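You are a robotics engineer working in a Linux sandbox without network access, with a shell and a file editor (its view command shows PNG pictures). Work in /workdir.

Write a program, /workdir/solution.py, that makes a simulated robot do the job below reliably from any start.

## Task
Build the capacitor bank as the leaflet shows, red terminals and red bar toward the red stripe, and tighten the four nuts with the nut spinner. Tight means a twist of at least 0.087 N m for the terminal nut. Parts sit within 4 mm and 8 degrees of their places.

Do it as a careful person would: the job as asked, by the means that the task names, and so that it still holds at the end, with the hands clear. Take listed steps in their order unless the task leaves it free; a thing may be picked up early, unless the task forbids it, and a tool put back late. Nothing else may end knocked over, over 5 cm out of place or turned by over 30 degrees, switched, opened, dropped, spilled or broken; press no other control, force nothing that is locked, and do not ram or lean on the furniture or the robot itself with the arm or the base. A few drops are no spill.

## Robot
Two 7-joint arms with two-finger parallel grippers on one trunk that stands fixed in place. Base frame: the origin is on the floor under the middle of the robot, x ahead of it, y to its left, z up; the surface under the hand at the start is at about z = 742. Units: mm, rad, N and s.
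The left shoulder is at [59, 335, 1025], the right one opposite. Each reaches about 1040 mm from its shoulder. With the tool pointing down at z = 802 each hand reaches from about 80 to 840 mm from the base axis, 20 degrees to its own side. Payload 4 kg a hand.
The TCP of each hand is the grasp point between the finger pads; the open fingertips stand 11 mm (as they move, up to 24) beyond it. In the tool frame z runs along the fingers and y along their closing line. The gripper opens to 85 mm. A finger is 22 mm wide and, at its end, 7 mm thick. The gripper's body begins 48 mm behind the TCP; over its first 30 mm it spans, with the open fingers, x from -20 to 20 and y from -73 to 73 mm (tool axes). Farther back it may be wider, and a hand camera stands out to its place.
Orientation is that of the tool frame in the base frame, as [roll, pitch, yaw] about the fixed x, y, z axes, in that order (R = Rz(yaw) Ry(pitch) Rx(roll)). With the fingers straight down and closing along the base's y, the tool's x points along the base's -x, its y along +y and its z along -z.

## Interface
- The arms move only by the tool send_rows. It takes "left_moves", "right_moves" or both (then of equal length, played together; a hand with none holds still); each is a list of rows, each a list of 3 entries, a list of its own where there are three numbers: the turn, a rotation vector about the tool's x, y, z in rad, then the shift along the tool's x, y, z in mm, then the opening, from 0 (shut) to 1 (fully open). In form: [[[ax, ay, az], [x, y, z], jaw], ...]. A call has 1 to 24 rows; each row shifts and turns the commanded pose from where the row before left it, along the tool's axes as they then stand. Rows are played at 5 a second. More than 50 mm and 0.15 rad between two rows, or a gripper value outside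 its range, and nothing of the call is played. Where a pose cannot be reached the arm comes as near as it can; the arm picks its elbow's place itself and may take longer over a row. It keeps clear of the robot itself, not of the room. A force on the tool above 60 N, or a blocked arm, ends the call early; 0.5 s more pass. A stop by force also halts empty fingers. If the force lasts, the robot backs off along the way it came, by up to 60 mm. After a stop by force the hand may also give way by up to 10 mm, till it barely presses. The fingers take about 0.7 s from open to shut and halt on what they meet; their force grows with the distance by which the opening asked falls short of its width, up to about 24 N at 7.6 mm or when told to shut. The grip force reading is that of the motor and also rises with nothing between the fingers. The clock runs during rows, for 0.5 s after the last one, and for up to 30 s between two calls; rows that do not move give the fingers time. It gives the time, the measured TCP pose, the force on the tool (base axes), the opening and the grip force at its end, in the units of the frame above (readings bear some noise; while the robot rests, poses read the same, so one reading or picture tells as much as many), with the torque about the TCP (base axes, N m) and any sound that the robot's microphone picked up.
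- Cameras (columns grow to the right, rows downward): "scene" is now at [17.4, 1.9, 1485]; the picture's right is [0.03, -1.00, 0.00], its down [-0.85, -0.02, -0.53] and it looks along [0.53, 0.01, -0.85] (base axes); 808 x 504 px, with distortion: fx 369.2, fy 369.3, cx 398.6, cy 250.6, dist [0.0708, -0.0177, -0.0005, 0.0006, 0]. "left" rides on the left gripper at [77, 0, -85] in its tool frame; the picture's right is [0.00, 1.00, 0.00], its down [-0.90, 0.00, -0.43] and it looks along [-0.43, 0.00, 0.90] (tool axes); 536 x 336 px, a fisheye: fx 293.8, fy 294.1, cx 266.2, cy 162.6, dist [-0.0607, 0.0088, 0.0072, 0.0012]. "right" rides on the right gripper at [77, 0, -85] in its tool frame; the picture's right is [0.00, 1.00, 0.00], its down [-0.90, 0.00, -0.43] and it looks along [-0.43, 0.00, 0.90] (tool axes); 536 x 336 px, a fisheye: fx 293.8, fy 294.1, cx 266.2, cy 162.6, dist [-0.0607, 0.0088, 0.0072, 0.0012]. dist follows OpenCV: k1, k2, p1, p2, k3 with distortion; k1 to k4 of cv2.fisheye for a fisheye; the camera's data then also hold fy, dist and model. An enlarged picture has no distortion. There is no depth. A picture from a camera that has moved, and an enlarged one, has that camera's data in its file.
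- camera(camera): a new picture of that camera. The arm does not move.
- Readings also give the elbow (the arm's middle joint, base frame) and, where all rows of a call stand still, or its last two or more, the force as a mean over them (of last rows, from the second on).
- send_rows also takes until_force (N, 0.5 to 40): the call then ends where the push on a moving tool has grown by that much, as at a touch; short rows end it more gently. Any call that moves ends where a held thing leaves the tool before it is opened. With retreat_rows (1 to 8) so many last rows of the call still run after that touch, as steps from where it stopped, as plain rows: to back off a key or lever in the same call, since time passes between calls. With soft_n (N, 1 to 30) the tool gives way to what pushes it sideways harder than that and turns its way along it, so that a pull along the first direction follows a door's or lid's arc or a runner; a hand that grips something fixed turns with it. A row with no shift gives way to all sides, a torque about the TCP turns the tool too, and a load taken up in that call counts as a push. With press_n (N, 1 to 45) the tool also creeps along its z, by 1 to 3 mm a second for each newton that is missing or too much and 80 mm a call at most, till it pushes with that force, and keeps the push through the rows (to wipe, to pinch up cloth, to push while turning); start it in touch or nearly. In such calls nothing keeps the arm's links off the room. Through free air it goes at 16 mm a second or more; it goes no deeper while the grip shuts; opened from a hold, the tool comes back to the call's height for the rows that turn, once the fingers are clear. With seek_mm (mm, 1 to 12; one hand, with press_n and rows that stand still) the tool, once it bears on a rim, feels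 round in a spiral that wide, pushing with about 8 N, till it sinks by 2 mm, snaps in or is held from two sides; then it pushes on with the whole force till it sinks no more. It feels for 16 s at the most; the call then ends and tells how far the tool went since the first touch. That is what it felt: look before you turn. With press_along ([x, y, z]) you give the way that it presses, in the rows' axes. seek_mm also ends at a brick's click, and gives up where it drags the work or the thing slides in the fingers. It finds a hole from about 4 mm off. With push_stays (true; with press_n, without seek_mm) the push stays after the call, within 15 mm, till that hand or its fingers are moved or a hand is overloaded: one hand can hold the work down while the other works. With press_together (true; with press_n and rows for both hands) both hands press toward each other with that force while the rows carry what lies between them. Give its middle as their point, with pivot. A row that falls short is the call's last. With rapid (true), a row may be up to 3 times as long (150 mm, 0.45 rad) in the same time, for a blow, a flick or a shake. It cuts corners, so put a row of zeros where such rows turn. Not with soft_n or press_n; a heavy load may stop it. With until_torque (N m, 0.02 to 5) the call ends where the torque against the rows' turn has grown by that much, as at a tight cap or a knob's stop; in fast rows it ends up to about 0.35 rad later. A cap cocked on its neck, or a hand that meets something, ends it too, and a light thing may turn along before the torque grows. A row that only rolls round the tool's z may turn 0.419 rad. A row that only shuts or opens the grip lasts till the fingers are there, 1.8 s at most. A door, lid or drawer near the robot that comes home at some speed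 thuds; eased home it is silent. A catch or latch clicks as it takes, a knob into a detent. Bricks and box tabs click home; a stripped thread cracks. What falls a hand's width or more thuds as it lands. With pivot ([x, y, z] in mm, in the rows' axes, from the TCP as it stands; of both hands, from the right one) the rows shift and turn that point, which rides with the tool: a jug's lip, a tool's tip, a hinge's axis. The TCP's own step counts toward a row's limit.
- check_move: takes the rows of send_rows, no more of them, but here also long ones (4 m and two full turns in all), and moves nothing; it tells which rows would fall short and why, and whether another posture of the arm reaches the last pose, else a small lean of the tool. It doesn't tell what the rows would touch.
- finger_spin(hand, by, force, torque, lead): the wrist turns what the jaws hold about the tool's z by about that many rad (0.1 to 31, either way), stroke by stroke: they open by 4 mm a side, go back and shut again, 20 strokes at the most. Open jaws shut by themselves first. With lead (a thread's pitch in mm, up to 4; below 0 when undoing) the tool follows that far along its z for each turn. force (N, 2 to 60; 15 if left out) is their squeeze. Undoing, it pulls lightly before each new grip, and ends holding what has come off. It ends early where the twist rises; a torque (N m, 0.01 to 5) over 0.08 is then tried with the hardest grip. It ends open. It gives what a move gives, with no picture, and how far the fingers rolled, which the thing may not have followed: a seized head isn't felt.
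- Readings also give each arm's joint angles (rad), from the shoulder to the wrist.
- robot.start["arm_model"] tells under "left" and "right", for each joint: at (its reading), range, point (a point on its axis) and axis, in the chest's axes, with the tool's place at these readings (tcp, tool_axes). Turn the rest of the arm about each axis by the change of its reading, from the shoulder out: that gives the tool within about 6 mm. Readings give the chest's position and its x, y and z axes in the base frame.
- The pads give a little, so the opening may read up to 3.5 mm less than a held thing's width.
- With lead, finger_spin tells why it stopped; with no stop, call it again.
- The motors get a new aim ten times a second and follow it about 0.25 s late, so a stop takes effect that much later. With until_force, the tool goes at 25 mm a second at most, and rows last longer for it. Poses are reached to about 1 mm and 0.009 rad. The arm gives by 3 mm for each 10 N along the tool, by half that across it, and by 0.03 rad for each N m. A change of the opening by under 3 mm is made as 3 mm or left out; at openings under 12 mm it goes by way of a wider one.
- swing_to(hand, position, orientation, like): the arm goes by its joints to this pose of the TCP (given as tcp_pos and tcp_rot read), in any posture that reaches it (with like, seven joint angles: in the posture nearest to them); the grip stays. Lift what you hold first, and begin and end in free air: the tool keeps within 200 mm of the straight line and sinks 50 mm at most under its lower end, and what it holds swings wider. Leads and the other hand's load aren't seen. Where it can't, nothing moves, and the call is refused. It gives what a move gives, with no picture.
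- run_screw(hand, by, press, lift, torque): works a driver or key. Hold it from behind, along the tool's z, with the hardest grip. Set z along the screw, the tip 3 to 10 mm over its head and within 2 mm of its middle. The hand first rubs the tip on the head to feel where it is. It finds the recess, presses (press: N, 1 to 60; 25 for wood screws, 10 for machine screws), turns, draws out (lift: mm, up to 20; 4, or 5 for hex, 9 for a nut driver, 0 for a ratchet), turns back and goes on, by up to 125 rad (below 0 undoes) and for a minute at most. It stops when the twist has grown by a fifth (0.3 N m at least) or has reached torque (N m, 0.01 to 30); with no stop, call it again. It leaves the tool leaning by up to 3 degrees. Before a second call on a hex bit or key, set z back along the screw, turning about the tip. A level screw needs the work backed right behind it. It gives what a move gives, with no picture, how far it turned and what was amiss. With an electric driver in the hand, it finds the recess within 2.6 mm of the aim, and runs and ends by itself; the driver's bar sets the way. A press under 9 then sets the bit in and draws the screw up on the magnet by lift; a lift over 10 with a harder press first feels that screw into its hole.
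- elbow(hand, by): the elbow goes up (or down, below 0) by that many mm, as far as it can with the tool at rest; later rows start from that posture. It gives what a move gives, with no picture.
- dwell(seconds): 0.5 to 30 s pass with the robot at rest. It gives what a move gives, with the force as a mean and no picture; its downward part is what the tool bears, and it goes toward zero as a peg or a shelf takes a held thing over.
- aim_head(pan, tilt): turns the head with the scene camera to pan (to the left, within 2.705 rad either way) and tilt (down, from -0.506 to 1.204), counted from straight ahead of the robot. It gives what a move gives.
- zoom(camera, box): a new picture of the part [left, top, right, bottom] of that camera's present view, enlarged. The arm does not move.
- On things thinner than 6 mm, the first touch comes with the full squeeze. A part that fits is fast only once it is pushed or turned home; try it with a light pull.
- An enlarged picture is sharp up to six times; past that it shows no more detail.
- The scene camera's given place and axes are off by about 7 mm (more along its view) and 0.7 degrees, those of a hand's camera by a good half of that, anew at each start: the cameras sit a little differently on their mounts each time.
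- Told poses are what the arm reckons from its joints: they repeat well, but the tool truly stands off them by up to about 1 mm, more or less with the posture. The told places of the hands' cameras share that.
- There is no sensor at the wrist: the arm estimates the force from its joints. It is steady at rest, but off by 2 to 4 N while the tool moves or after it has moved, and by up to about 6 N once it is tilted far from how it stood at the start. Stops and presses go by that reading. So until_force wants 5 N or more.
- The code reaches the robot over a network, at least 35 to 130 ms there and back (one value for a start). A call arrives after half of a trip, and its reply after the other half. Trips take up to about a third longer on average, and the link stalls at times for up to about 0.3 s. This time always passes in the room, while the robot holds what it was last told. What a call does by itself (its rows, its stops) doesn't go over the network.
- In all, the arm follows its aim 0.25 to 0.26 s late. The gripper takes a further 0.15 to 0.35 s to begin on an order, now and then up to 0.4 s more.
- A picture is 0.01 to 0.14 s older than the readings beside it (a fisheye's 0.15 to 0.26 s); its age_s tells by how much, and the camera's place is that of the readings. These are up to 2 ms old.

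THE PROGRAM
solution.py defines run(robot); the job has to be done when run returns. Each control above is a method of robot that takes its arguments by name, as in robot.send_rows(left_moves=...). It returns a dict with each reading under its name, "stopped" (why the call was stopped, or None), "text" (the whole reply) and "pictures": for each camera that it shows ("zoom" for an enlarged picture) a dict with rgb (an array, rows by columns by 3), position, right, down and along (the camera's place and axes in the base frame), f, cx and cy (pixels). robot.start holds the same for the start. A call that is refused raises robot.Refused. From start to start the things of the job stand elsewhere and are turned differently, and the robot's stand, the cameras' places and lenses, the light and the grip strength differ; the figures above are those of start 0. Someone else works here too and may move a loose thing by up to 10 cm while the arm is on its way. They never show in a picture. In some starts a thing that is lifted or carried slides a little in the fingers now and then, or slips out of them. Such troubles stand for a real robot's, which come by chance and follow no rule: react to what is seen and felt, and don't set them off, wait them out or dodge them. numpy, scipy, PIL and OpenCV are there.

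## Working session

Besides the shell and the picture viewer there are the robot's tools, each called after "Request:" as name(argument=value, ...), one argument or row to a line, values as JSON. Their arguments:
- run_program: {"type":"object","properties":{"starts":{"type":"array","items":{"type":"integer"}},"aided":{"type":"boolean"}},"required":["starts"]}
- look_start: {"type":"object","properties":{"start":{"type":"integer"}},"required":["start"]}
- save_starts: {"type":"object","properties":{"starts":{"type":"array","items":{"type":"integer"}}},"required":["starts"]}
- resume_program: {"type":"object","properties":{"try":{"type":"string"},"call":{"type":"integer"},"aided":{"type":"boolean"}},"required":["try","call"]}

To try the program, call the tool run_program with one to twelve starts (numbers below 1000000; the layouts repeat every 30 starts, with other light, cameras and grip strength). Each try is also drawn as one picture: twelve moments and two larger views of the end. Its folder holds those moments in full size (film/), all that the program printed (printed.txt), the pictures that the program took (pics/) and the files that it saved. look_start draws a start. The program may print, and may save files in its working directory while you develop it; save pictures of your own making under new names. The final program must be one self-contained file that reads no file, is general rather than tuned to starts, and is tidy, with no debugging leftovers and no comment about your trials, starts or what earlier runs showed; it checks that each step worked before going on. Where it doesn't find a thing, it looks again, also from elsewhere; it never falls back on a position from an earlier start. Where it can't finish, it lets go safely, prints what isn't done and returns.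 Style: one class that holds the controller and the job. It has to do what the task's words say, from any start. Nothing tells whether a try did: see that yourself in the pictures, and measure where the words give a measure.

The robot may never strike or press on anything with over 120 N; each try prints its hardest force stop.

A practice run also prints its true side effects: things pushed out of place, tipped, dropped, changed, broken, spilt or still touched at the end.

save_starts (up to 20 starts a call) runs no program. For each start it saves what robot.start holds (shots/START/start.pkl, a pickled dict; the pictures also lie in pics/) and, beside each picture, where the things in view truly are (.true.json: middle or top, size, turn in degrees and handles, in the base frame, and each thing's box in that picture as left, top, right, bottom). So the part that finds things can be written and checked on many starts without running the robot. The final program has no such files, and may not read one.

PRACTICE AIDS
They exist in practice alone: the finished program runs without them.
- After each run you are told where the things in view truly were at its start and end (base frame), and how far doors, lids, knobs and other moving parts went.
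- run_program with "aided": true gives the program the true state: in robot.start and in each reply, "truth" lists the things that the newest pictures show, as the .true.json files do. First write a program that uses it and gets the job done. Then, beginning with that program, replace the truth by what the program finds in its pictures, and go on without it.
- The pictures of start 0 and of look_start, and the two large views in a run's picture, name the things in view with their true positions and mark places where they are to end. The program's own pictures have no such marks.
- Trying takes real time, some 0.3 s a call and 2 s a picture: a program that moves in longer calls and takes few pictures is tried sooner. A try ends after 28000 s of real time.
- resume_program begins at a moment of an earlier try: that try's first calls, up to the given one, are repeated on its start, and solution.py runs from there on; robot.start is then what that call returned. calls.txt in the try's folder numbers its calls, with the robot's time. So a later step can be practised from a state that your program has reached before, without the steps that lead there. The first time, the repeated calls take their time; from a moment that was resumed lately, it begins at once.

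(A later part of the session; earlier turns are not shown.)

Request:
run_program(
  starts=[270,271,272,273,274,275,276,277,278,279,280,281],
  aided=true,
)

```text
start 270: the program ran to its end; ended at 1247 s after 803 calls; force stops 0; side effects: kb nut2 is still touched; picture: runs/029_start270/film.png
truly, at the start (base frame, mm): capacitor clamp plate middle [458.0, 44.0, 756.0], turned -27.0 degrees; brown stud capacitor middle [624.0, 276.0, 790.0], turned 128.0 degrees; brown stud capacitor middle [430.0, -85.0, 790.0], turned 20.0 degrees; cream insulating barrier middle [557.0, -91.0, 753.0], turned -140.0 degrees; red bus bar middle [663.0, 118.0, 755.0], turned 105.0 degrees; blue bus bar middle [368.0, 235.0, 755.0], turned -158.0 degrees; terminal nut middle [579.0, 133.0, 760.0], turned -90.0 degrees; terminal nut middle [579.0, 91.0, 760.0], turned -90.0 degrees; terminal nut middle [579.0, 49.0, 760.0], turned -90.0 degrees; terminal nut middle [579.0, 7.0, 760.0], turned -90.0 degrees; nut spinner middle [492.0, -218.0, 757.0], turned 10.0 degrees; wooden peg holder middle [579.0, 70.0, 752.0], turned -90.0 degrees; yellow test lead middle [445.0, -373.0, 744.0]; tested charger middle [682.0, -400.0, 786.0], turned -90.0 degrees; green test lead middle [335.0, -373.0, 744.0]; capacitor bank leaflet middle [806.0, 117.0, 874.0], turned -86.0 degrees
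truly, at the end (base frame, mm): capacitor clamp plate middle [458.0, 44.0, 756.0], turned -27.0 degrees; brown stud capacitor middle [486.0, 30.0, 795.0], turned -30.0 degrees; brown stud capacitor middle [431.0, 59.0, 795.0], turned -30.0 degrees; cream insulating barrier middle [459.0, 44.0, 838.0], turned 153.0 degrees; red bus bar middle [452.0, 35.0, 846.0], turned -28.0 degrees; blue bus bar middle [465.0, 53.0, 846.0], turned 151.0 degrees; terminal nut middle [484.0, 44.0, 887.0], turned 3.0 degrees; wooden peg holder middle [579.0, 70.0, 752.0], turned -90.0 degrees; nut spinner middle [492.0, -218.0, 757.0], turned 10.0 degrees; capacitor bank leaflet middle [806.0, 117.0, 874.0], turned -86.0 degrees; green banana plug middle [358.0, -522.0, 748.0], turned -90.0 degrees; yellow banana plug middle [422.0, -522.0, 748.0], turned -90.0 degrees; green banana plug middle [312.0, -522.0, 748.0], turned -90.0 degrees; yellow banana plug middle [468.0, -522.0, 748.0], turned -90.0 degrees; yellow test lead middle [445.0, -373.0, 744.0]; green test lead middle [335.0, -373.0, 744.0]
[276] Trouble: the nut 1 has slipped out of the left hand
[347] Trouble: the fingers met something on their way to the nut 1
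[426] Trouble: the nut 1 has slipped out of the left hand
[475] Trouble: the fingers met something on their way to the nut 1
[548] Trouble: the fingers met something on their way to the nut 1
[549] nut 1 False
[581] Trouble: the nut 2 has slipped out of the left hand
[657] Trouble: the nut 2 has slipped out of the left hand
[734] Trouble: the fingers did not get hold of the nut 2
[803] EXC TypeError("'NoneType' object is not subscriptable")

start 271: the program ran to its end; ended at 1054 s after 661 calls; force stops 0; side effects: kb plus is still touched; kb nut0 is still touched; picture: runs/029_start271/film.png
truly, at the start (base frame, mm): capacitor clamp plate middle [405.0, 76.0, 756.0], turned -100.0 degrees; brown stud capacitor middle [432.0, 218.0, 790.0], turned 10.0 degrees; brown stud capacitor middle [265.0, 259.0, 790.0], turned 57.0 degrees; cream insulating barrier middle [484.0, 314.0, 753.0], turned -86.0 degrees; red bus bar middle [277.0, 156.0, 755.0], turned 65.0 degrees; blue bus bar middle [324.0, -80.0, 755.0], turned 133.0 degrees; terminal nut middle [551.0, 65.0, 760.0], turned -84.0 degrees; terminal nut middle [556.0, 24.0, 760.0], turned -84.0 degrees; terminal nut middle [560.0, -18.0, 760.0], turned -84.0 degrees; terminal nut middle [565.0, -60.0, 760.0], turned -84.0 degrees; wooden peg holder middle [558.0, 3.0, 752.0], turned -84.0 degrees; nut spinner middle [495.0, -202.0, 757.0], turned -7.0 degrees; capacitor bank leaflet middle [744.0, 24.0, 874.0], turned -86.0 degrees; yellow test lead middle [395.0, -373.0, 744.0]; tested charger middle [632.0, -400.0, 786.0], turned -90.0 degrees; green test lead middle [285.0, -373.0, 744.0]
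truly, at the end (base frame, mm): capacitor clamp plate middle [404.0, 75.0, 756.0], turned -100.0 degrees; brown stud capacitor middle [399.0, 44.0, 795.0], turned -102.0 degrees; brown stud capacitor middle [410.0, 105.0, 795.0], turned -103.0 degrees; cream insulating barrier middle [405.0, 75.0, 838.0], turned -100.0 degrees; red bus bar middle [393.0, 77.0, 846.0], turned -100.0 degrees; blue bus bar middle [415.0, 73.0, 846.0], turned 79.0 degrees; terminal nut middle [399.0, 108.0, 842.0], turned -10.0 degrees; terminal nut middle [410.0, 42.0, 842.0], turned -11.0 degrees; terminal nut middle [384.0, 52.0, 840.0], turned -4.0 degrees; terminal nut middle [396.0, 74.0, 838.0], turned 173.0 degrees; wooden peg holder middle [558.0, 3.0, 752.0], turned -84.0 degrees; nut spinner middle [495.0, -202.0, 757.0], turned -7.0 degrees; capacitor bank leaflet middle [744.0, 24.0, 874.0], turned -86.0 degrees; yellow banana plug middle [372.0, -522.0, 748.0], turned -90.0 degrees; yellow banana plug middle [418.0, -522.0, 748.0], turned -90.0 degrees; green banana plug middle [308.0, -522.0, 748.0], turned -90.0 degrees
[289] nut 1 True
[339] nut 2 True
[368] Trouble: the nut 3 has slipped out of the left hand
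[419] Trouble: the nut 3 has slipped out of the left hand
[448] Trouble: the finger did not get behind the nut 3
[477] Trouble: the finger did not get behind the nut 3
[507] Trouble: the finger did not get behind the nut 3
[508] nut 3 False
[538] Trouble: the finger did not get behind the nut 4
[570] Trouble: the finger did not get behind the nut 4
[599] Trouble: the finger did not get behind the nut 4
[631] Trouble: the finger did not get behind the nut 4
[660] Trouble: the finger did not get behind the nut 4
[661] nut 4 False

start 272: the program ran to its end; ended at 717 s after 479 calls; force stops 0; side effects: kb nut0 is still touched; kb nut3 is still touched; picture: runs/029_start272/film.png
truly, at the start (base frame, mm): capacitor clamp plate middle [399.0, 156.0, 756.0], turned 94.0 degrees; brown stud capacitor middle [575.0, 232.0, 790.0], turned 165.0 degrees; brown stud capacitor middle [361.0, 316.0, 790.0], turned -159.0 degrees; cream insulating barrier middle [275.0, 126.0, 753.0], turned 67.0 degrees; red bus bar middle [418.0, -23.0, 755.0], turned 11.0 degrees; blue bus bar middle [490.0, -67.0, 755.0], turned 96.0 degrees; terminal nut middle [531.0, 148.0, 760.0], turned -95.0 degrees; terminal nut middle [527.0, 106.0, 760.0], turned -95.0 degrees; terminal nut middle [524.0, 64.0, 760.0], turned -95.0 degrees; terminal nut middle [520.0, 22.0, 760.0], turned -95.0 degrees; nut spinner middle [334.0, -73.0, 757.0], turned 0.0 degrees; wooden peg holder middle [525.0, 85.0, 752.0], turned -95.0 degrees; capacitor bank leaflet middle [754.0, 146.0, 874.0], turned -84.0 degrees
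truly, at the end (base frame, mm): capacitor clamp plate middle [399.0, 156.0, 756.0], turned 94.0 degrees; brown stud capacitor middle [397.0, 186.0, 795.0], turned 95.0 degrees; brown stud capacitor middle [402.0, 125.0, 795.0], turned 95.0 degrees; cream insulating barrier middle [399.0, 155.0, 838.0], turned 94.0 degrees; red bus bar middle [411.0, 155.0, 846.0], turned 95.0 degrees; blue bus bar middle [389.0, 155.0, 846.0], turned -86.0 degrees; terminal nut middle [410.0, 134.0, 890.0], turned 94.0 degrees; terminal nut middle [527.0, 106.0, 760.0], turned -95.0 degrees; terminal nut middle [524.0, 64.0, 760.0], turned -95.0 degrees; terminal nut middle [414.0, 134.0, 890.0], turned -140.0 degrees; wooden peg holder middle [525.0, 85.0, 752.0], turned -95.0 degrees; nut spinner middle [334.0, -73.0, 757.0], turned 0.0 degrees; capacitor bank leaflet middle [754.0, 146.0, 874.0], turned -84.0 degrees; yellow banana plug middle [372.0, -522.0, 748.0], turned -91.0 degrees; yellow banana plug middle [417.0, -522.0, 748.0], turned -90.0 degrees; green banana plug middle [307.0, -522.0, 748.0], turned -90.0 degrees
[282] Trouble: the nut 1 has slipped out of the left hand
[325] Trouble: the fingers met something on their way to the nut 1
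[410] Trouble: the nut 1 has slipped out of the left hand
[479] EXC TypeError("'NoneType' object is not subscriptable")

start 273: the program ran to its end; ended at 1309 s after 855 calls; force stops 0; side effects: kb plus is still touched; kb nut0 is still touched; picture: runs/029_start273/film.png
truly, at the start (base frame, mm): capacitor clamp plate middle [543.0, 170.0, 756.0], turned 159.0 degrees; brown stud capacitor middle [338.0, -100.0, 790.0], turned -147.0 degrees; brown stud capacitor middle [366.0, 200.0, 790.0], turned -5.0 degrees; cream insulating barrier middle [578.0, -191.0, 753.0], turned 168.0 degrees; red bus bar middle [436.0, -162.0, 755.0], turned 81.0 degrees; blue bus bar middle [336.0, -18.0, 755.0], turned -165.0 degrees; terminal nut middle [452.0, 45.0, 760.0], turned -75.0 degrees; terminal nut middle [463.0, 5.0, 760.0], turned -75.0 degrees; terminal nut middle [474.0, -36.0, 760.0], turned -75.0 degrees; terminal nut middle [485.0, -76.0, 760.0], turned -75.0 degrees; wooden peg holder middle [468.0, -15.0, 752.0], turned -75.0 degrees; nut spinner middle [389.0, -275.0, 757.0], turned 4.0 degrees; capacitor bank leaflet middle [794.0, 10.0, 874.0], turned -95.0 degrees
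truly, at the end (base frame, mm): capacitor clamp plate middle [543.0, 170.0, 756.0], turned 159.0 degrees; brown stud capacitor middle [514.0, 181.0, 795.0], turned 158.0 degrees; brown stud capacitor middle [572.0, 159.0, 795.0], turned 158.0 degrees; cream insulating barrier middle [543.0, 170.0, 838.0], turned 159.0 degrees; red bus bar middle [548.0, 181.0, 846.0], turned 159.0 degrees; blue bus bar middle [539.0, 159.0, 846.0], turned -21.0 degrees; terminal nut middle [576.0, 169.0, 842.0], turned 8.0 degrees; terminal nut middle [390.0, 165.0, 744.0], turned -174.0 degrees; terminal nut middle [546.0, 181.0, 840.0], turned -14.0 degrees; terminal nut middle [510.0, 171.0, 843.0], turned 55.0 degrees; wooden peg holder middle [468.0, -15.0, 752.0], turned -75.0 degrees; capacitor bank leaflet middle [794.0, 10.0, 874.0], turned -95.0 degrees; green test lead middle [335.0, -473.0, 744.0]; yellow test lead middle [445.0, -473.0, 744.0]
[292] nut 1 True
[315] Trouble: the nut 2 has slipped out of the left hand
[357] Trouble: the nut 2 has slipped out of the left hand
[409] Trouble: the nut 2 has slipped out of the left hand
[469] Trouble: the nut 2 has slipped out of the left hand
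[481] nut 2 True
[547] Trouble: the nut 3 has slipped out of the left hand
[580] Trouble: the finger did not get behind the nut 3
[613] Trouble: the finger did not get behind the nut 3
[648] Trouble: the finger did not get behind the nut 3
[681] Trouble: the finger did not get behind the nut 3
[682] nut 3 False
[716] Trouble: the finger did not get behind the nut 4
[752] Trouble: the finger did not get behind the nut 4
[785] Trouble: the finger did not get behind the nut 4
[820] Trouble: the finger did not get behind the nut 4
[854] Trouble: the finger did not get behind the nut 4
[855] nut 4 False

start 274: the program ran to its end; ended at 758 s after 452 calls; force stops 0; side effects: kb nut1 is still touched; picture: runs/029_start274/film.png
truly, at the start (base frame, mm): capacitor clamp plate middle [446.0, 252.0, 756.0], turned -111.0 degrees; brown stud capacitor middle [325.0, 103.0, 790.0], turned -77.0 degrees; brown stud capacitor middle [352.0, -97.0, 790.0], turned 126.0 degrees; cream insulating barrier middle [447.0, -158.0, 753.0], turned 90.0 degrees; red bus bar middle [578.0, -65.0, 755.0], turned 123.0 degrees; blue bus bar middle [260.0, -126.0, 755.0], turned 91.0 degrees; terminal nut middle [485.0, 47.0, 760.0], turned -91.0 degrees; terminal nut middle [485.0, 5.0, 760.0], turned -91.0 degrees; terminal nut middle [484.0, -37.0, 760.0], turned -91.0 degrees; terminal nut middle [483.0, -79.0, 760.0], turned -91.0 degrees; nut spinner middle [421.0, -260.0, 757.0], turned -5.0 degrees; wooden peg holder middle [484.0, -16.0, 752.0], turned -91.0 degrees; capacitor bank leaflet middle [759.0, 32.0, 874.0], turned -89.0 degrees
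truly, at the end (base frame, mm): capacitor clamp plate middle [446.0, 252.0, 756.0], turned -111.0 degrees; brown stud capacitor middle [458.0, 281.0, 795.0], turned -111.0 degrees; brown stud capacitor middle [435.0, 223.0, 795.0], turned -112.0 degrees; cream insulating barrier middle [447.0, 252.0, 838.0], turned 69.0 degrees; red bus bar middle [436.0, 257.0, 846.0], turned -111.0 degrees; blue bus bar middle [458.0, 249.0, 846.0], turned 69.0 degrees; terminal nut middle [447.0, 276.0, 837.0], turned 37.0 degrees; terminal nut middle [452.0, 235.0, 887.0], turned 44.0 degrees; terminal nut middle [484.0, -37.0, 760.0], turned -91.0 degrees; terminal nut middle [483.0, -79.0, 760.0], turned -91.0 degrees; wooden peg holder middle [484.0, -16.0, 752.0], turned -91.0 degrees; capacitor bank leaflet middle [759.0, 32.0, 874.0], turned -89.0 degrees; yellow test lead middle [395.0, -423.0, 744.0]; yellow banana plug middle [372.0, -572.0, 748.0], turned -90.0 degrees; yellow banana plug middle [418.0, -572.0, 748.0], turned -90.0 degrees; green test lead middle [285.0, -423.0, 744.0]
[274] Trouble: the nut 1 has slipped out of the left hand
[337] Trouble: the fingers met something on their way to the nut 1
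[357] nut 1 True
[385] Trouble: the nut 2 has slipped out of the left hand
[452] EXC TypeError("'NoneType' object is not subscriptable")

start 275: the program ran to its end; ended at 1585 s after 989 calls; force stops 0; side effects: kb nut0 on the floor; picture: runs/029_start275/film.png
truly, at the start (base frame, mm): capacitor clamp plate middle [401.0, -86.0, 756.0], turned -76.0 degrees; brown stud capacitor middle [557.0, 9.0, 790.0], turned -108.0 degrees; brown stud capacitor middle [516.0, -113.0, 790.0], turned -12.0 degrees; cream insulating barrier middle [595.0, -201.0, 753.0], turned -14.0 degrees; red bus bar middle [529.0, 118.0, 755.0], turned 172.0 degrees; blue bus bar middle [379.0, -341.0, 755.0], turned 112.0 degrees; nut spinner middle [564.0, -356.0, 757.0], turned 9.0 degrees; wooden peg holder middle [634.0, 16.0, 752.0], turned -94.0 degrees
truly, at the end (base frame, mm): capacitor clamp plate middle [401.0, -86.0, 756.0], turned -76.0 degrees; brown stud capacitor middle [394.0, -57.0, 795.0], turned -74.0 degrees; brown stud capacitor middle [409.0, -117.0, 795.0], turned -78.0 degrees; cream insulating barrier middle [402.0, -86.0, 838.0], turned -75.0 degrees; red bus bar middle [391.0, -91.0, 846.0], turned -75.0 degrees; blue bus bar middle [412.0, -83.0, 846.0], turned 104.0 degrees; terminal nut middle [383.0, -60.0, 842.0], turned -46.0 degrees; terminal nut middle [420.0, -114.0, 842.0], turned -46.0 degrees; terminal nut middle [394.0, -113.0, 837.0], turned -53.0 degrees; wooden peg holder middle [634.0, 16.0, 752.0], turned -94.0 degrees; nut spinner middle [564.0, -356.0, 757.0], turned 9.0 degrees; green test lead middle [385.0, -523.0, 744.0]
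[80] Trouble: the capacitor 1 has slipped out of the left hand
[168] Trouble: the barrier is not where it was
[312] Trouble: the nut 1 has slipped out of the left hand
[388] nut 1 True
[438] nut 2 True
[469] Trouble: the nut 3 has slipped out of the left hand
[529] Trouble: the fingers met something on their way to the nut 3
[602] Trouble: the fingers met something on their way to the nut 3
[672] Trouble: the fingers met something on their way to the nut 3
[739] Trouble: lost
[740] nut 3 False
[784] Trouble: lost
[835] Trouble: lost
[886] Trouble: lost
[937] Trouble: lost
[988] Trouble: lost
[989] nut 4 False

start 276: the program ran to its end; ended at 890 s after 492 calls; force stops 0; side effects: kb nut0 is still touched; picture: runs/029_start276/film.png
truly, at the start (base frame, mm): capacitor clamp plate middle [400.0, 38.0, 756.0], turned -178.0 degrees; brown stud capacitor middle [272.0, -121.0, 790.0], turned -65.0 degrees; brown stud capacitor middle [264.0, 2.0, 790.0], turned -46.0 degrees; cream insulating barrier middle [468.0, -121.0, 753.0], turned 84.0 degrees; red bus bar middle [309.0, -190.0, 755.0], turned 161.0 degrees; blue bus bar middle [403.0, -165.0, 755.0], turned -77.0 degrees; terminal nut middle [564.0, 52.0, 760.0], turned -102.0 degrees; nut spinner middle [344.0, -274.0, 757.0], turned 11.0 degrees; wooden peg holder middle [551.0, -10.0, 752.0], turned -102.0 degrees; capacitor bank leaflet middle [740.0, -5.0, 874.0], turned -100.0 degrees; yellow test lead middle [395.0, -473.0, 744.0]; green test lead middle [285.0, -473.0, 744.0]
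truly, at the end (base frame, mm): capacitor clamp plate middle [400.0, 38.0, 756.0], turned -179.0 degrees; brown stud capacitor middle [369.0, 38.0, 795.0], turned -180.0 degrees; brown stud capacitor middle [431.0, 39.0, 795.0], turned -179.0 degrees; cream insulating barrier middle [400.0, 38.0, 838.0], turned -179.0 degrees; red bus bar middle [402.0, 50.0, 846.0], turned -179.0 degrees; blue bus bar middle [399.0, 28.0, 846.0], turned 1.0 degrees; terminal nut middle [421.0, 50.0, 888.0], turned -28.0 degrees; wooden peg holder middle [551.0, -10.0, 752.0], turned -102.0 degrees; capacitor bank leaflet middle [740.0, -5.0, 874.0], turned -100.0 degrees; nut spinner middle [344.0, -274.0, 757.0], turned 11.0 degrees; yellow test lead middle [395.0, -473.0, 744.0]; green test lead middle [285.0, -473.0, 744.0]
[266] Trouble: the nut 1 has slipped out of the left hand
[326] Trouble: the finger did not get behind the nut 1
[360] Trouble: the finger did not get behind the nut 1
[418] Trouble: the finger did not get behind the nut 1
[492] EXC TypeError("'NoneType' object is not subscriptable")

start 277: the program ran to its end; ended at 1629 s after 926 calls; force stops 0; side effects: none; picture: runs/029_start277/film.png
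truly, at the start (base frame, mm): capacitor clamp plate middle [369.0, 132.0, 756.0], turned -5.0 degrees; brown stud capacitor middle [429.0, -34.0, 790.0], turned 99.0 degrees; brown stud capacitor middle [560.0, 133.0, 790.0], turned -15.0 degrees; cream insulating barrier middle [553.0, -172.0, 753.0], turned -51.0 degrees; red bus bar middle [407.0, -160.0, 755.0], turned -65.0 degrees; blue bus bar middle [334.0, -137.0, 755.0], turned 76.0 degrees; nut spinner middle [516.0, -293.0, 757.0], turned -2.0 degrees; wooden peg holder middle [606.0, -16.0, 752.0], turned -64.0 degrees; capacitor bank leaflet middle [797.0, -76.0, 874.0], turned -86.0 degrees
truly, at the end (base frame, mm): capacitor clamp plate middle [369.0, 132.0, 756.0], turned -5.0 degrees; brown stud capacitor middle [338.0, 134.0, 795.0], turned -6.0 degrees; brown stud capacitor middle [400.0, 128.0, 795.0], turned -7.0 degrees; cream insulating barrier middle [368.0, 132.0, 838.0], turned -5.0 degrees; red bus bar middle [369.0, 120.0, 846.0], turned -5.0 degrees; blue bus bar middle [370.0, 142.0, 846.0], turned 175.0 degrees; terminal nut middle [337.0, 123.0, 842.0], turned 25.0 degrees; terminal nut middle [402.0, 139.0, 842.0], turned 25.0 degrees; terminal nut middle [393.0, 94.0, 749.0], turned 163.0 degrees; green test lead middle [335.0, -473.0, 744.0]; yellow test lead middle [445.0, -473.0, 744.0]
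[222] Trouble: the blue bar is not where it was
[314] nut 1 True
[363] nut 2 True
[392] Trouble: the nut 3 has slipped out of the left hand
[472] Trouble: the nut 3 has slipped out of the right hand
[529] Trouble: the finger did not get behind the nut 3
[602] Trouble: the fingers met something on their way to the nut 3
[659] Trouble: the finger did not get behind the nut 3
[660] nut 3 False
[708] Trouble: the fingers met something on their way to the nut 4
[741] Trouble: the finger did not get behind the nut 4
[788] Trouble: the fingers met something on their way to the nut 4
[926] EXC SystemError('real-time limit of the trial')

start 278: the program ran to its end; ended at 681 s after 416 calls; force stops 0; side effects: kb nut0 is still touched; kb nut1 is still touched; picture: runs/029_start278/film.png
truly, at the start (base frame, mm): capacitor clamp plate middle [314.0, -8.0, 756.0], turned 23.0 degrees; brown stud capacitor middle [312.0, 232.0, 790.0], turned -40.0 degrees; brown stud capacitor middle [453.0, 26.0, 790.0], turned 89.0 degrees; cream insulating barrier middle [467.0, -140.0, 753.0], turned -104.0 degrees; red bus bar middle [435.0, 180.0, 755.0], turned 145.0 degrees; blue bus bar middle [587.0, -49.0, 755.0], turned 125.0 degrees; terminal nut middle [525.0, 181.0, 760.0], turned -52.0 degrees; terminal nut middle [550.0, 148.0, 760.0], turned -52.0 degrees; terminal nut middle [576.0, 115.0, 760.0], turned -52.0 degrees; terminal nut middle [602.0, 81.0, 760.0], turned -52.0 degrees; nut spinner middle [427.0, -228.0, 756.0], turned -3.0 degrees; wooden peg holder middle [563.0, 131.0, 752.0], turned -52.0 degrees; capacitor bank leaflet middle [763.0, -25.0, 874.0], turned -90.0 degrees; yellow test lead middle [395.0, -373.0, 744.0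]
truly, at the end (base frame, mm): capacitor clamp plate middle [314.0, -8.0, 756.0], turned 23.0 degrees; brown stud capacitor middle [286.0, -21.0, 795.0], turned 21.0 degrees; brown stud capacitor middle [343.0, 3.0, 795.0], turned 23.0 degrees; cream insulating barrier middle [314.0, -8.0, 838.0], turned -157.0 degrees; red bus bar middle [318.0, -20.0, 846.0], turned 23.0 degrees; blue bus bar middle [311.0, 1.0, 846.0], turned -158.0 degrees; terminal nut middle [293.0, -29.0, 891.0], turned -3.0 degrees; terminal nut middle [302.0, -25.0, 888.0], turned 26.0 degrees; terminal nut middle [576.0, 115.0, 760.0], turned -52.0 degrees; terminal nut middle [602.0, 81.0, 760.0], turned -52.0 degrees; nut spinner middle [427.0, -228.0, 756.0], turned -3.0 degrees; wooden peg holder middle [563.0, 131.0, 752.0], turned -52.0 degrees; green test lead middle [285.0, -373.0, 744.0]; yellow test lead middle [395.0, -373.0, 744.0]; yellow banana plug middle [372.0, -522.0, 748.0], turned -91.0 degrees; yellow banana plug middle [417.0, -522.0, 748.0], turned -90.0 degrees
[275] Trouble: the nut 1 has slipped out of the left hand
[333] Trouble: the nut 1 has slipped out of the left hand
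[366] Trouble: the finger did not get behind the nut 1
[416] EXC TypeError("'NoneType' object is not subscriptable")

start 279: the program ran to its end; ended at 1324 s after 770 calls; force stops 0; side effects: none; picture: runs/029_start279/film.png
truly, at the start (base frame, mm): capacitor clamp plate middle [454.0, -51.0, 756.0], turned -92.0 degrees; brown stud capacitor middle [550.0, 109.0, 790.0], turned -114.0 degrees; brown stud capacitor middle [545.0, 210.0, 790.0], turned 54.0 degrees; cream insulating barrier middle [538.0, -216.0, 753.0], turned 121.0 degrees; red bus bar middle [445.0, -208.0, 755.0], turned -123.0 degrees; blue bus bar middle [346.0, -120.0, 755.0], turned -4.0 degrees; terminal nut middle [593.0, 40.0, 760.0], turned -86.0 degrees; terminal nut middle [596.0, -2.0, 760.0], turned -86.0 degrees; terminal nut middle [600.0, -44.0, 760.0], turned -86.0 degrees; terminal nut middle [603.0, -85.0, 760.0], turned -86.0 degrees; nut spinner middle [422.0, -323.0, 756.0], turned -4.0 degrees; wooden peg holder middle [598.0, -23.0, 752.0], turned -86.0 degrees; capacitor bank leaflet middle [808.0, -116.0, 874.0], turned -88.0 degrees; yellow test lead middle [445.0, -473.0, 744.0]; tested charger middle [682.0, -500.0, 786.0], turned -90.0 degrees; green test lead middle [335.0, -473.0, 744.0]
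truly, at the end (base frame, mm): capacitor clamp plate middle [455.0, -52.0, 756.0], turned -92.0 degrees; brown stud capacitor middle [455.0, -21.0, 795.0], turned -94.0 degrees; brown stud capacitor middle [454.0, -83.0, 795.0], turned -96.0 degrees; cream insulating barrier middle [454.0, -52.0, 838.0], turned 89.0 degrees; red bus bar middle [443.0, -52.0, 846.0], turned -91.0 degrees; blue bus bar middle [465.0, -53.0, 846.0], turned 89.0 degrees; terminal nut middle [444.0, -20.0, 842.0], turned -2.0 degrees; terminal nut middle [465.0, -84.0, 842.0], turned -1.0 degrees; terminal nut middle [444.0, -74.0, 837.0], turned 2.0 degrees; terminal nut middle [466.0, -30.0, 837.0], turned 31.0 degrees; wooden peg holder middle [598.0, -23.0, 752.0], turned -86.0 degrees; nut spinner middle [422.0, -323.0, 756.0], turned -4.0 degrees; green test lead middle [335.0, -473.0, 744.0]; yellow test lead middle [445.0, -473.0, 744.0]
[227] Trouble: the blue bar has slipped out of the left hand
[288] Trouble: the left hand did not arrive (out of reach)
[295] Trouble: the left hand did not arrive (stopped in row 8 (left hand): the arm was blocked (upper arm on something outside); the commanded pose is now the measur
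[302] Trouble: the left hand did not arrive (stopped in row 8 (left hand): the arm was blocked (upper arm on something outside); the commanded pose is now the measur
[309] Trouble: the left hand did not arrive (stopped in row 8 (left hand): the arm was blocked (upper arm on something outside); the commanded pose is now the measur
[316] Trouble: the blue bar has slipped out of the left hand
[403] nut 1 True
[454] nut 2 True
[485] Trouble: the nut 3 has slipped out of the left hand
[555] Trouble: the fingers met something on their way to the nut 3
[630] Trouble: the fingers met something on their way to the nut 3
[700] Trouble: the fingers met something on their way to the nut 3
[720] nut 3 True
[750] Trouble: the nut 4 has slipped out of the left hand
[770] nut 4 True

start 280: the program ran to its end; ended at 715 s after 452 calls; force stops 0; side effects: kb nut0 is still touched; picture: runs/029_start280/film.png
truly, at the start (base frame, mm): capacitor clamp plate middle [439.0, -58.0, 756.0], turned 91.0 degrees; brown stud capacitor middle [508.0, 130.0, 790.0], turned 25.0 degrees; brown stud capacitor middle [341.0, -89.0, 790.0], turned -98.0 degrees; cream insulating barrier middle [618.0, -70.0, 753.0], turned -99.0 degrees; red bus bar middle [366.0, 221.0, 755.0], turned -98.0 degrees; blue bus bar middle [613.0, 74.0, 755.0], turned 122.0 degrees; terminal nut middle [550.0, 59.0, 760.0], turned -91.0 degrees; terminal nut middle [549.0, 17.0, 760.0], turned -91.0 degrees; terminal nut middle [549.0, -25.0, 760.0], turned -91.0 degrees; terminal nut middle [548.0, -67.0, 760.0], turned -91.0 degrees; nut spinner middle [501.0, -252.0, 757.0], turned 16.0 degrees; yellow test lead middle [445.0, -423.0, 744.0]; wooden peg holder middle [549.0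, -4.0, 752.0], turned -91.0 degrees; tested charger middle [682.0, -450.0, 786.0], turned -90.0 degrees; green test lead middle [335.0, -423.0, 744.0]; yellow banana plug middle [468.0, -572.0, 748.0], turned -90.0 degrees
truly, at the end (base frame, mm): capacitor clamp plate middle [439.0, -59.0, 756.0], turned 91.0 degrees; brown stud capacitor middle [438.0, -28.0, 795.0], turned 91.0 degrees; brown stud capacitor middle [440.0, -90.0, 795.0], turned 92.0 degrees; cream insulating barrier middle [439.0, -60.0, 838.0], turned -89.0 degrees; red bus bar middle [451.0, -60.0, 846.0], turned 91.0 degrees; blue bus bar middle [428.0, -60.0, 846.0], turned -88.0 degrees; terminal nut middle [449.0, -86.0, 886.0], turned 30.0 degrees; terminal nut middle [449.0, -76.0, 837.0], turned 1.0 degrees; wooden peg holder middle [549.0, -4.0, 752.0], turned -91.0 degrees; nut spinner middle [501.0, -252.0, 757.0], turned 16.0 degrees; yellow test lead middle [445.0, -423.0, 744.0]; green test lead middle [335.0, -423.0, 744.0]; capacitor bank leaflet middle [793.0, 95.0, 874.0], turned -97.0 degrees; green banana plug middle [358.0, -572.0, 748.0], turned -90.0 degrees; yellow banana plug middle [422.0, -572.0, 748.0], turned -90.0 degrees; tested charger middle [682.0, -450.0, 786.0], turned -90.0 degrees
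[289] Trouble: the nut 1 has slipped out of the left hand
[372] Trouble: the nut 1 has slipped out of the left hand
[452] EXC TypeError("'NoneType' object is not subscriptable")

start 281: the program ran to its end; ended at 1136 s after 662 calls; force stops 0; side effects: kb plus is still touched; kb nut0 is still touched; picture: runs/029_start281/film.png
truly, at the start (base frame, mm): capacitor clamp plate middle [476.0, -17.0, 756.0], turned -94.0 degrees; brown stud capacitor middle [480.0, 173.0, 790.0], turned 164.0 degrees; brown stud capacitor middle [650.0, 72.0, 790.0], turned 152.0 degrees; cream insulating barrier middle [363.0, -222.0, 753.0], turned -13.0 degrees; red bus bar middle [693.0, -32.0, 755.0], turned 83.0 degrees; blue bus bar middle [358.0, -41.0, 755.0], turned -92.0 degrees; terminal nut middle [577.0, 13.0, 760.0], turned -90.0 degrees; terminal nut middle [577.0, -29.0, 760.0], turned -90.0 degrees; terminal nut middle [577.0, -71.0, 760.0], turned -90.0 degrees; terminal nut middle [577.0, -113.0, 760.0], turned -90.0 degrees; nut spinner middle [555.0, -195.0, 757.0], turned 17.0 degrees; wooden peg holder middle [577.0, -50.0, 752.0], turned -90.0 degrees; yellow test lead middle [445.0, -473.0, 744.0]; capacitor bank leaflet middle [828.0, -115.0, 874.0], turned -88.0 degrees; tested charger middle [682.0, -500.0, 786.0], turned -90.0 degrees; green test lead middle [335.0, -473.0, 744.0]
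truly, at the end (base frame, mm): capacitor clamp plate middle [476.0, -18.0, 756.0], turned -94.0 degrees; brown stud capacitor middle [479.0, 13.0, 795.0], turned -92.0 degrees; brown stud capacitor middle [474.0, -49.0, 795.0], turned -92.0 degrees; cream insulating barrier middle [477.0, -18.0, 838.0], turned 86.0 degrees; red bus bar middle [464.0, -17.0, 846.0], turned -94.0 degrees; blue bus bar middle [488.0, -19.0, 846.0], turned 86.0 degrees; terminal nut middle [468.0, 13.0, 842.0], turned -4.0 degrees; terminal nut middle [485.0, -49.0, 842.0], turned -4.0 degrees; terminal nut middle [467.0, -21.0, 840.0], turned -4.0 degrees; terminal nut middle [486.0, -15.0, 837.0], turned 170.0 degrees; wooden peg holder middle [577.0, -50.0, 752.0], turned -90.0 degrees; nut spinner middle [555.0, -195.0, 757.0], turned 17.0 degrees; capacitor bank leaflet middle [828.0, -115.0, 874.0], turned -88.0 degrees; green test lead middle [335.0, -473.0, 744.0]; yellow test lead middle [445.0, -473.0, 744.0]
[312] nut 1 True
[362] nut 2 True
[390] Trouble: the nut 3 has slipped out of the left hand
[422] Trouble: the finger did not get behind the nut 3
[451] Trouble: the finger did not get behind the nut 3
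[480] Trouble: the finger did not get behind the nut 3
[509] Trouble: the finger did not get behind the nut 3
[510] nut 3 False
[541] Trouble: the nut 4 has slipped out of the left hand
[573] Trouble: the finger did not get behind the nut 4
[602] Trouble: the finger did not get behind the nut 4
[632] Trouble: the finger did not get behind the nut 4
[661] Trouble: the finger did not get behind the nut 4
[662] nut 4 False
```

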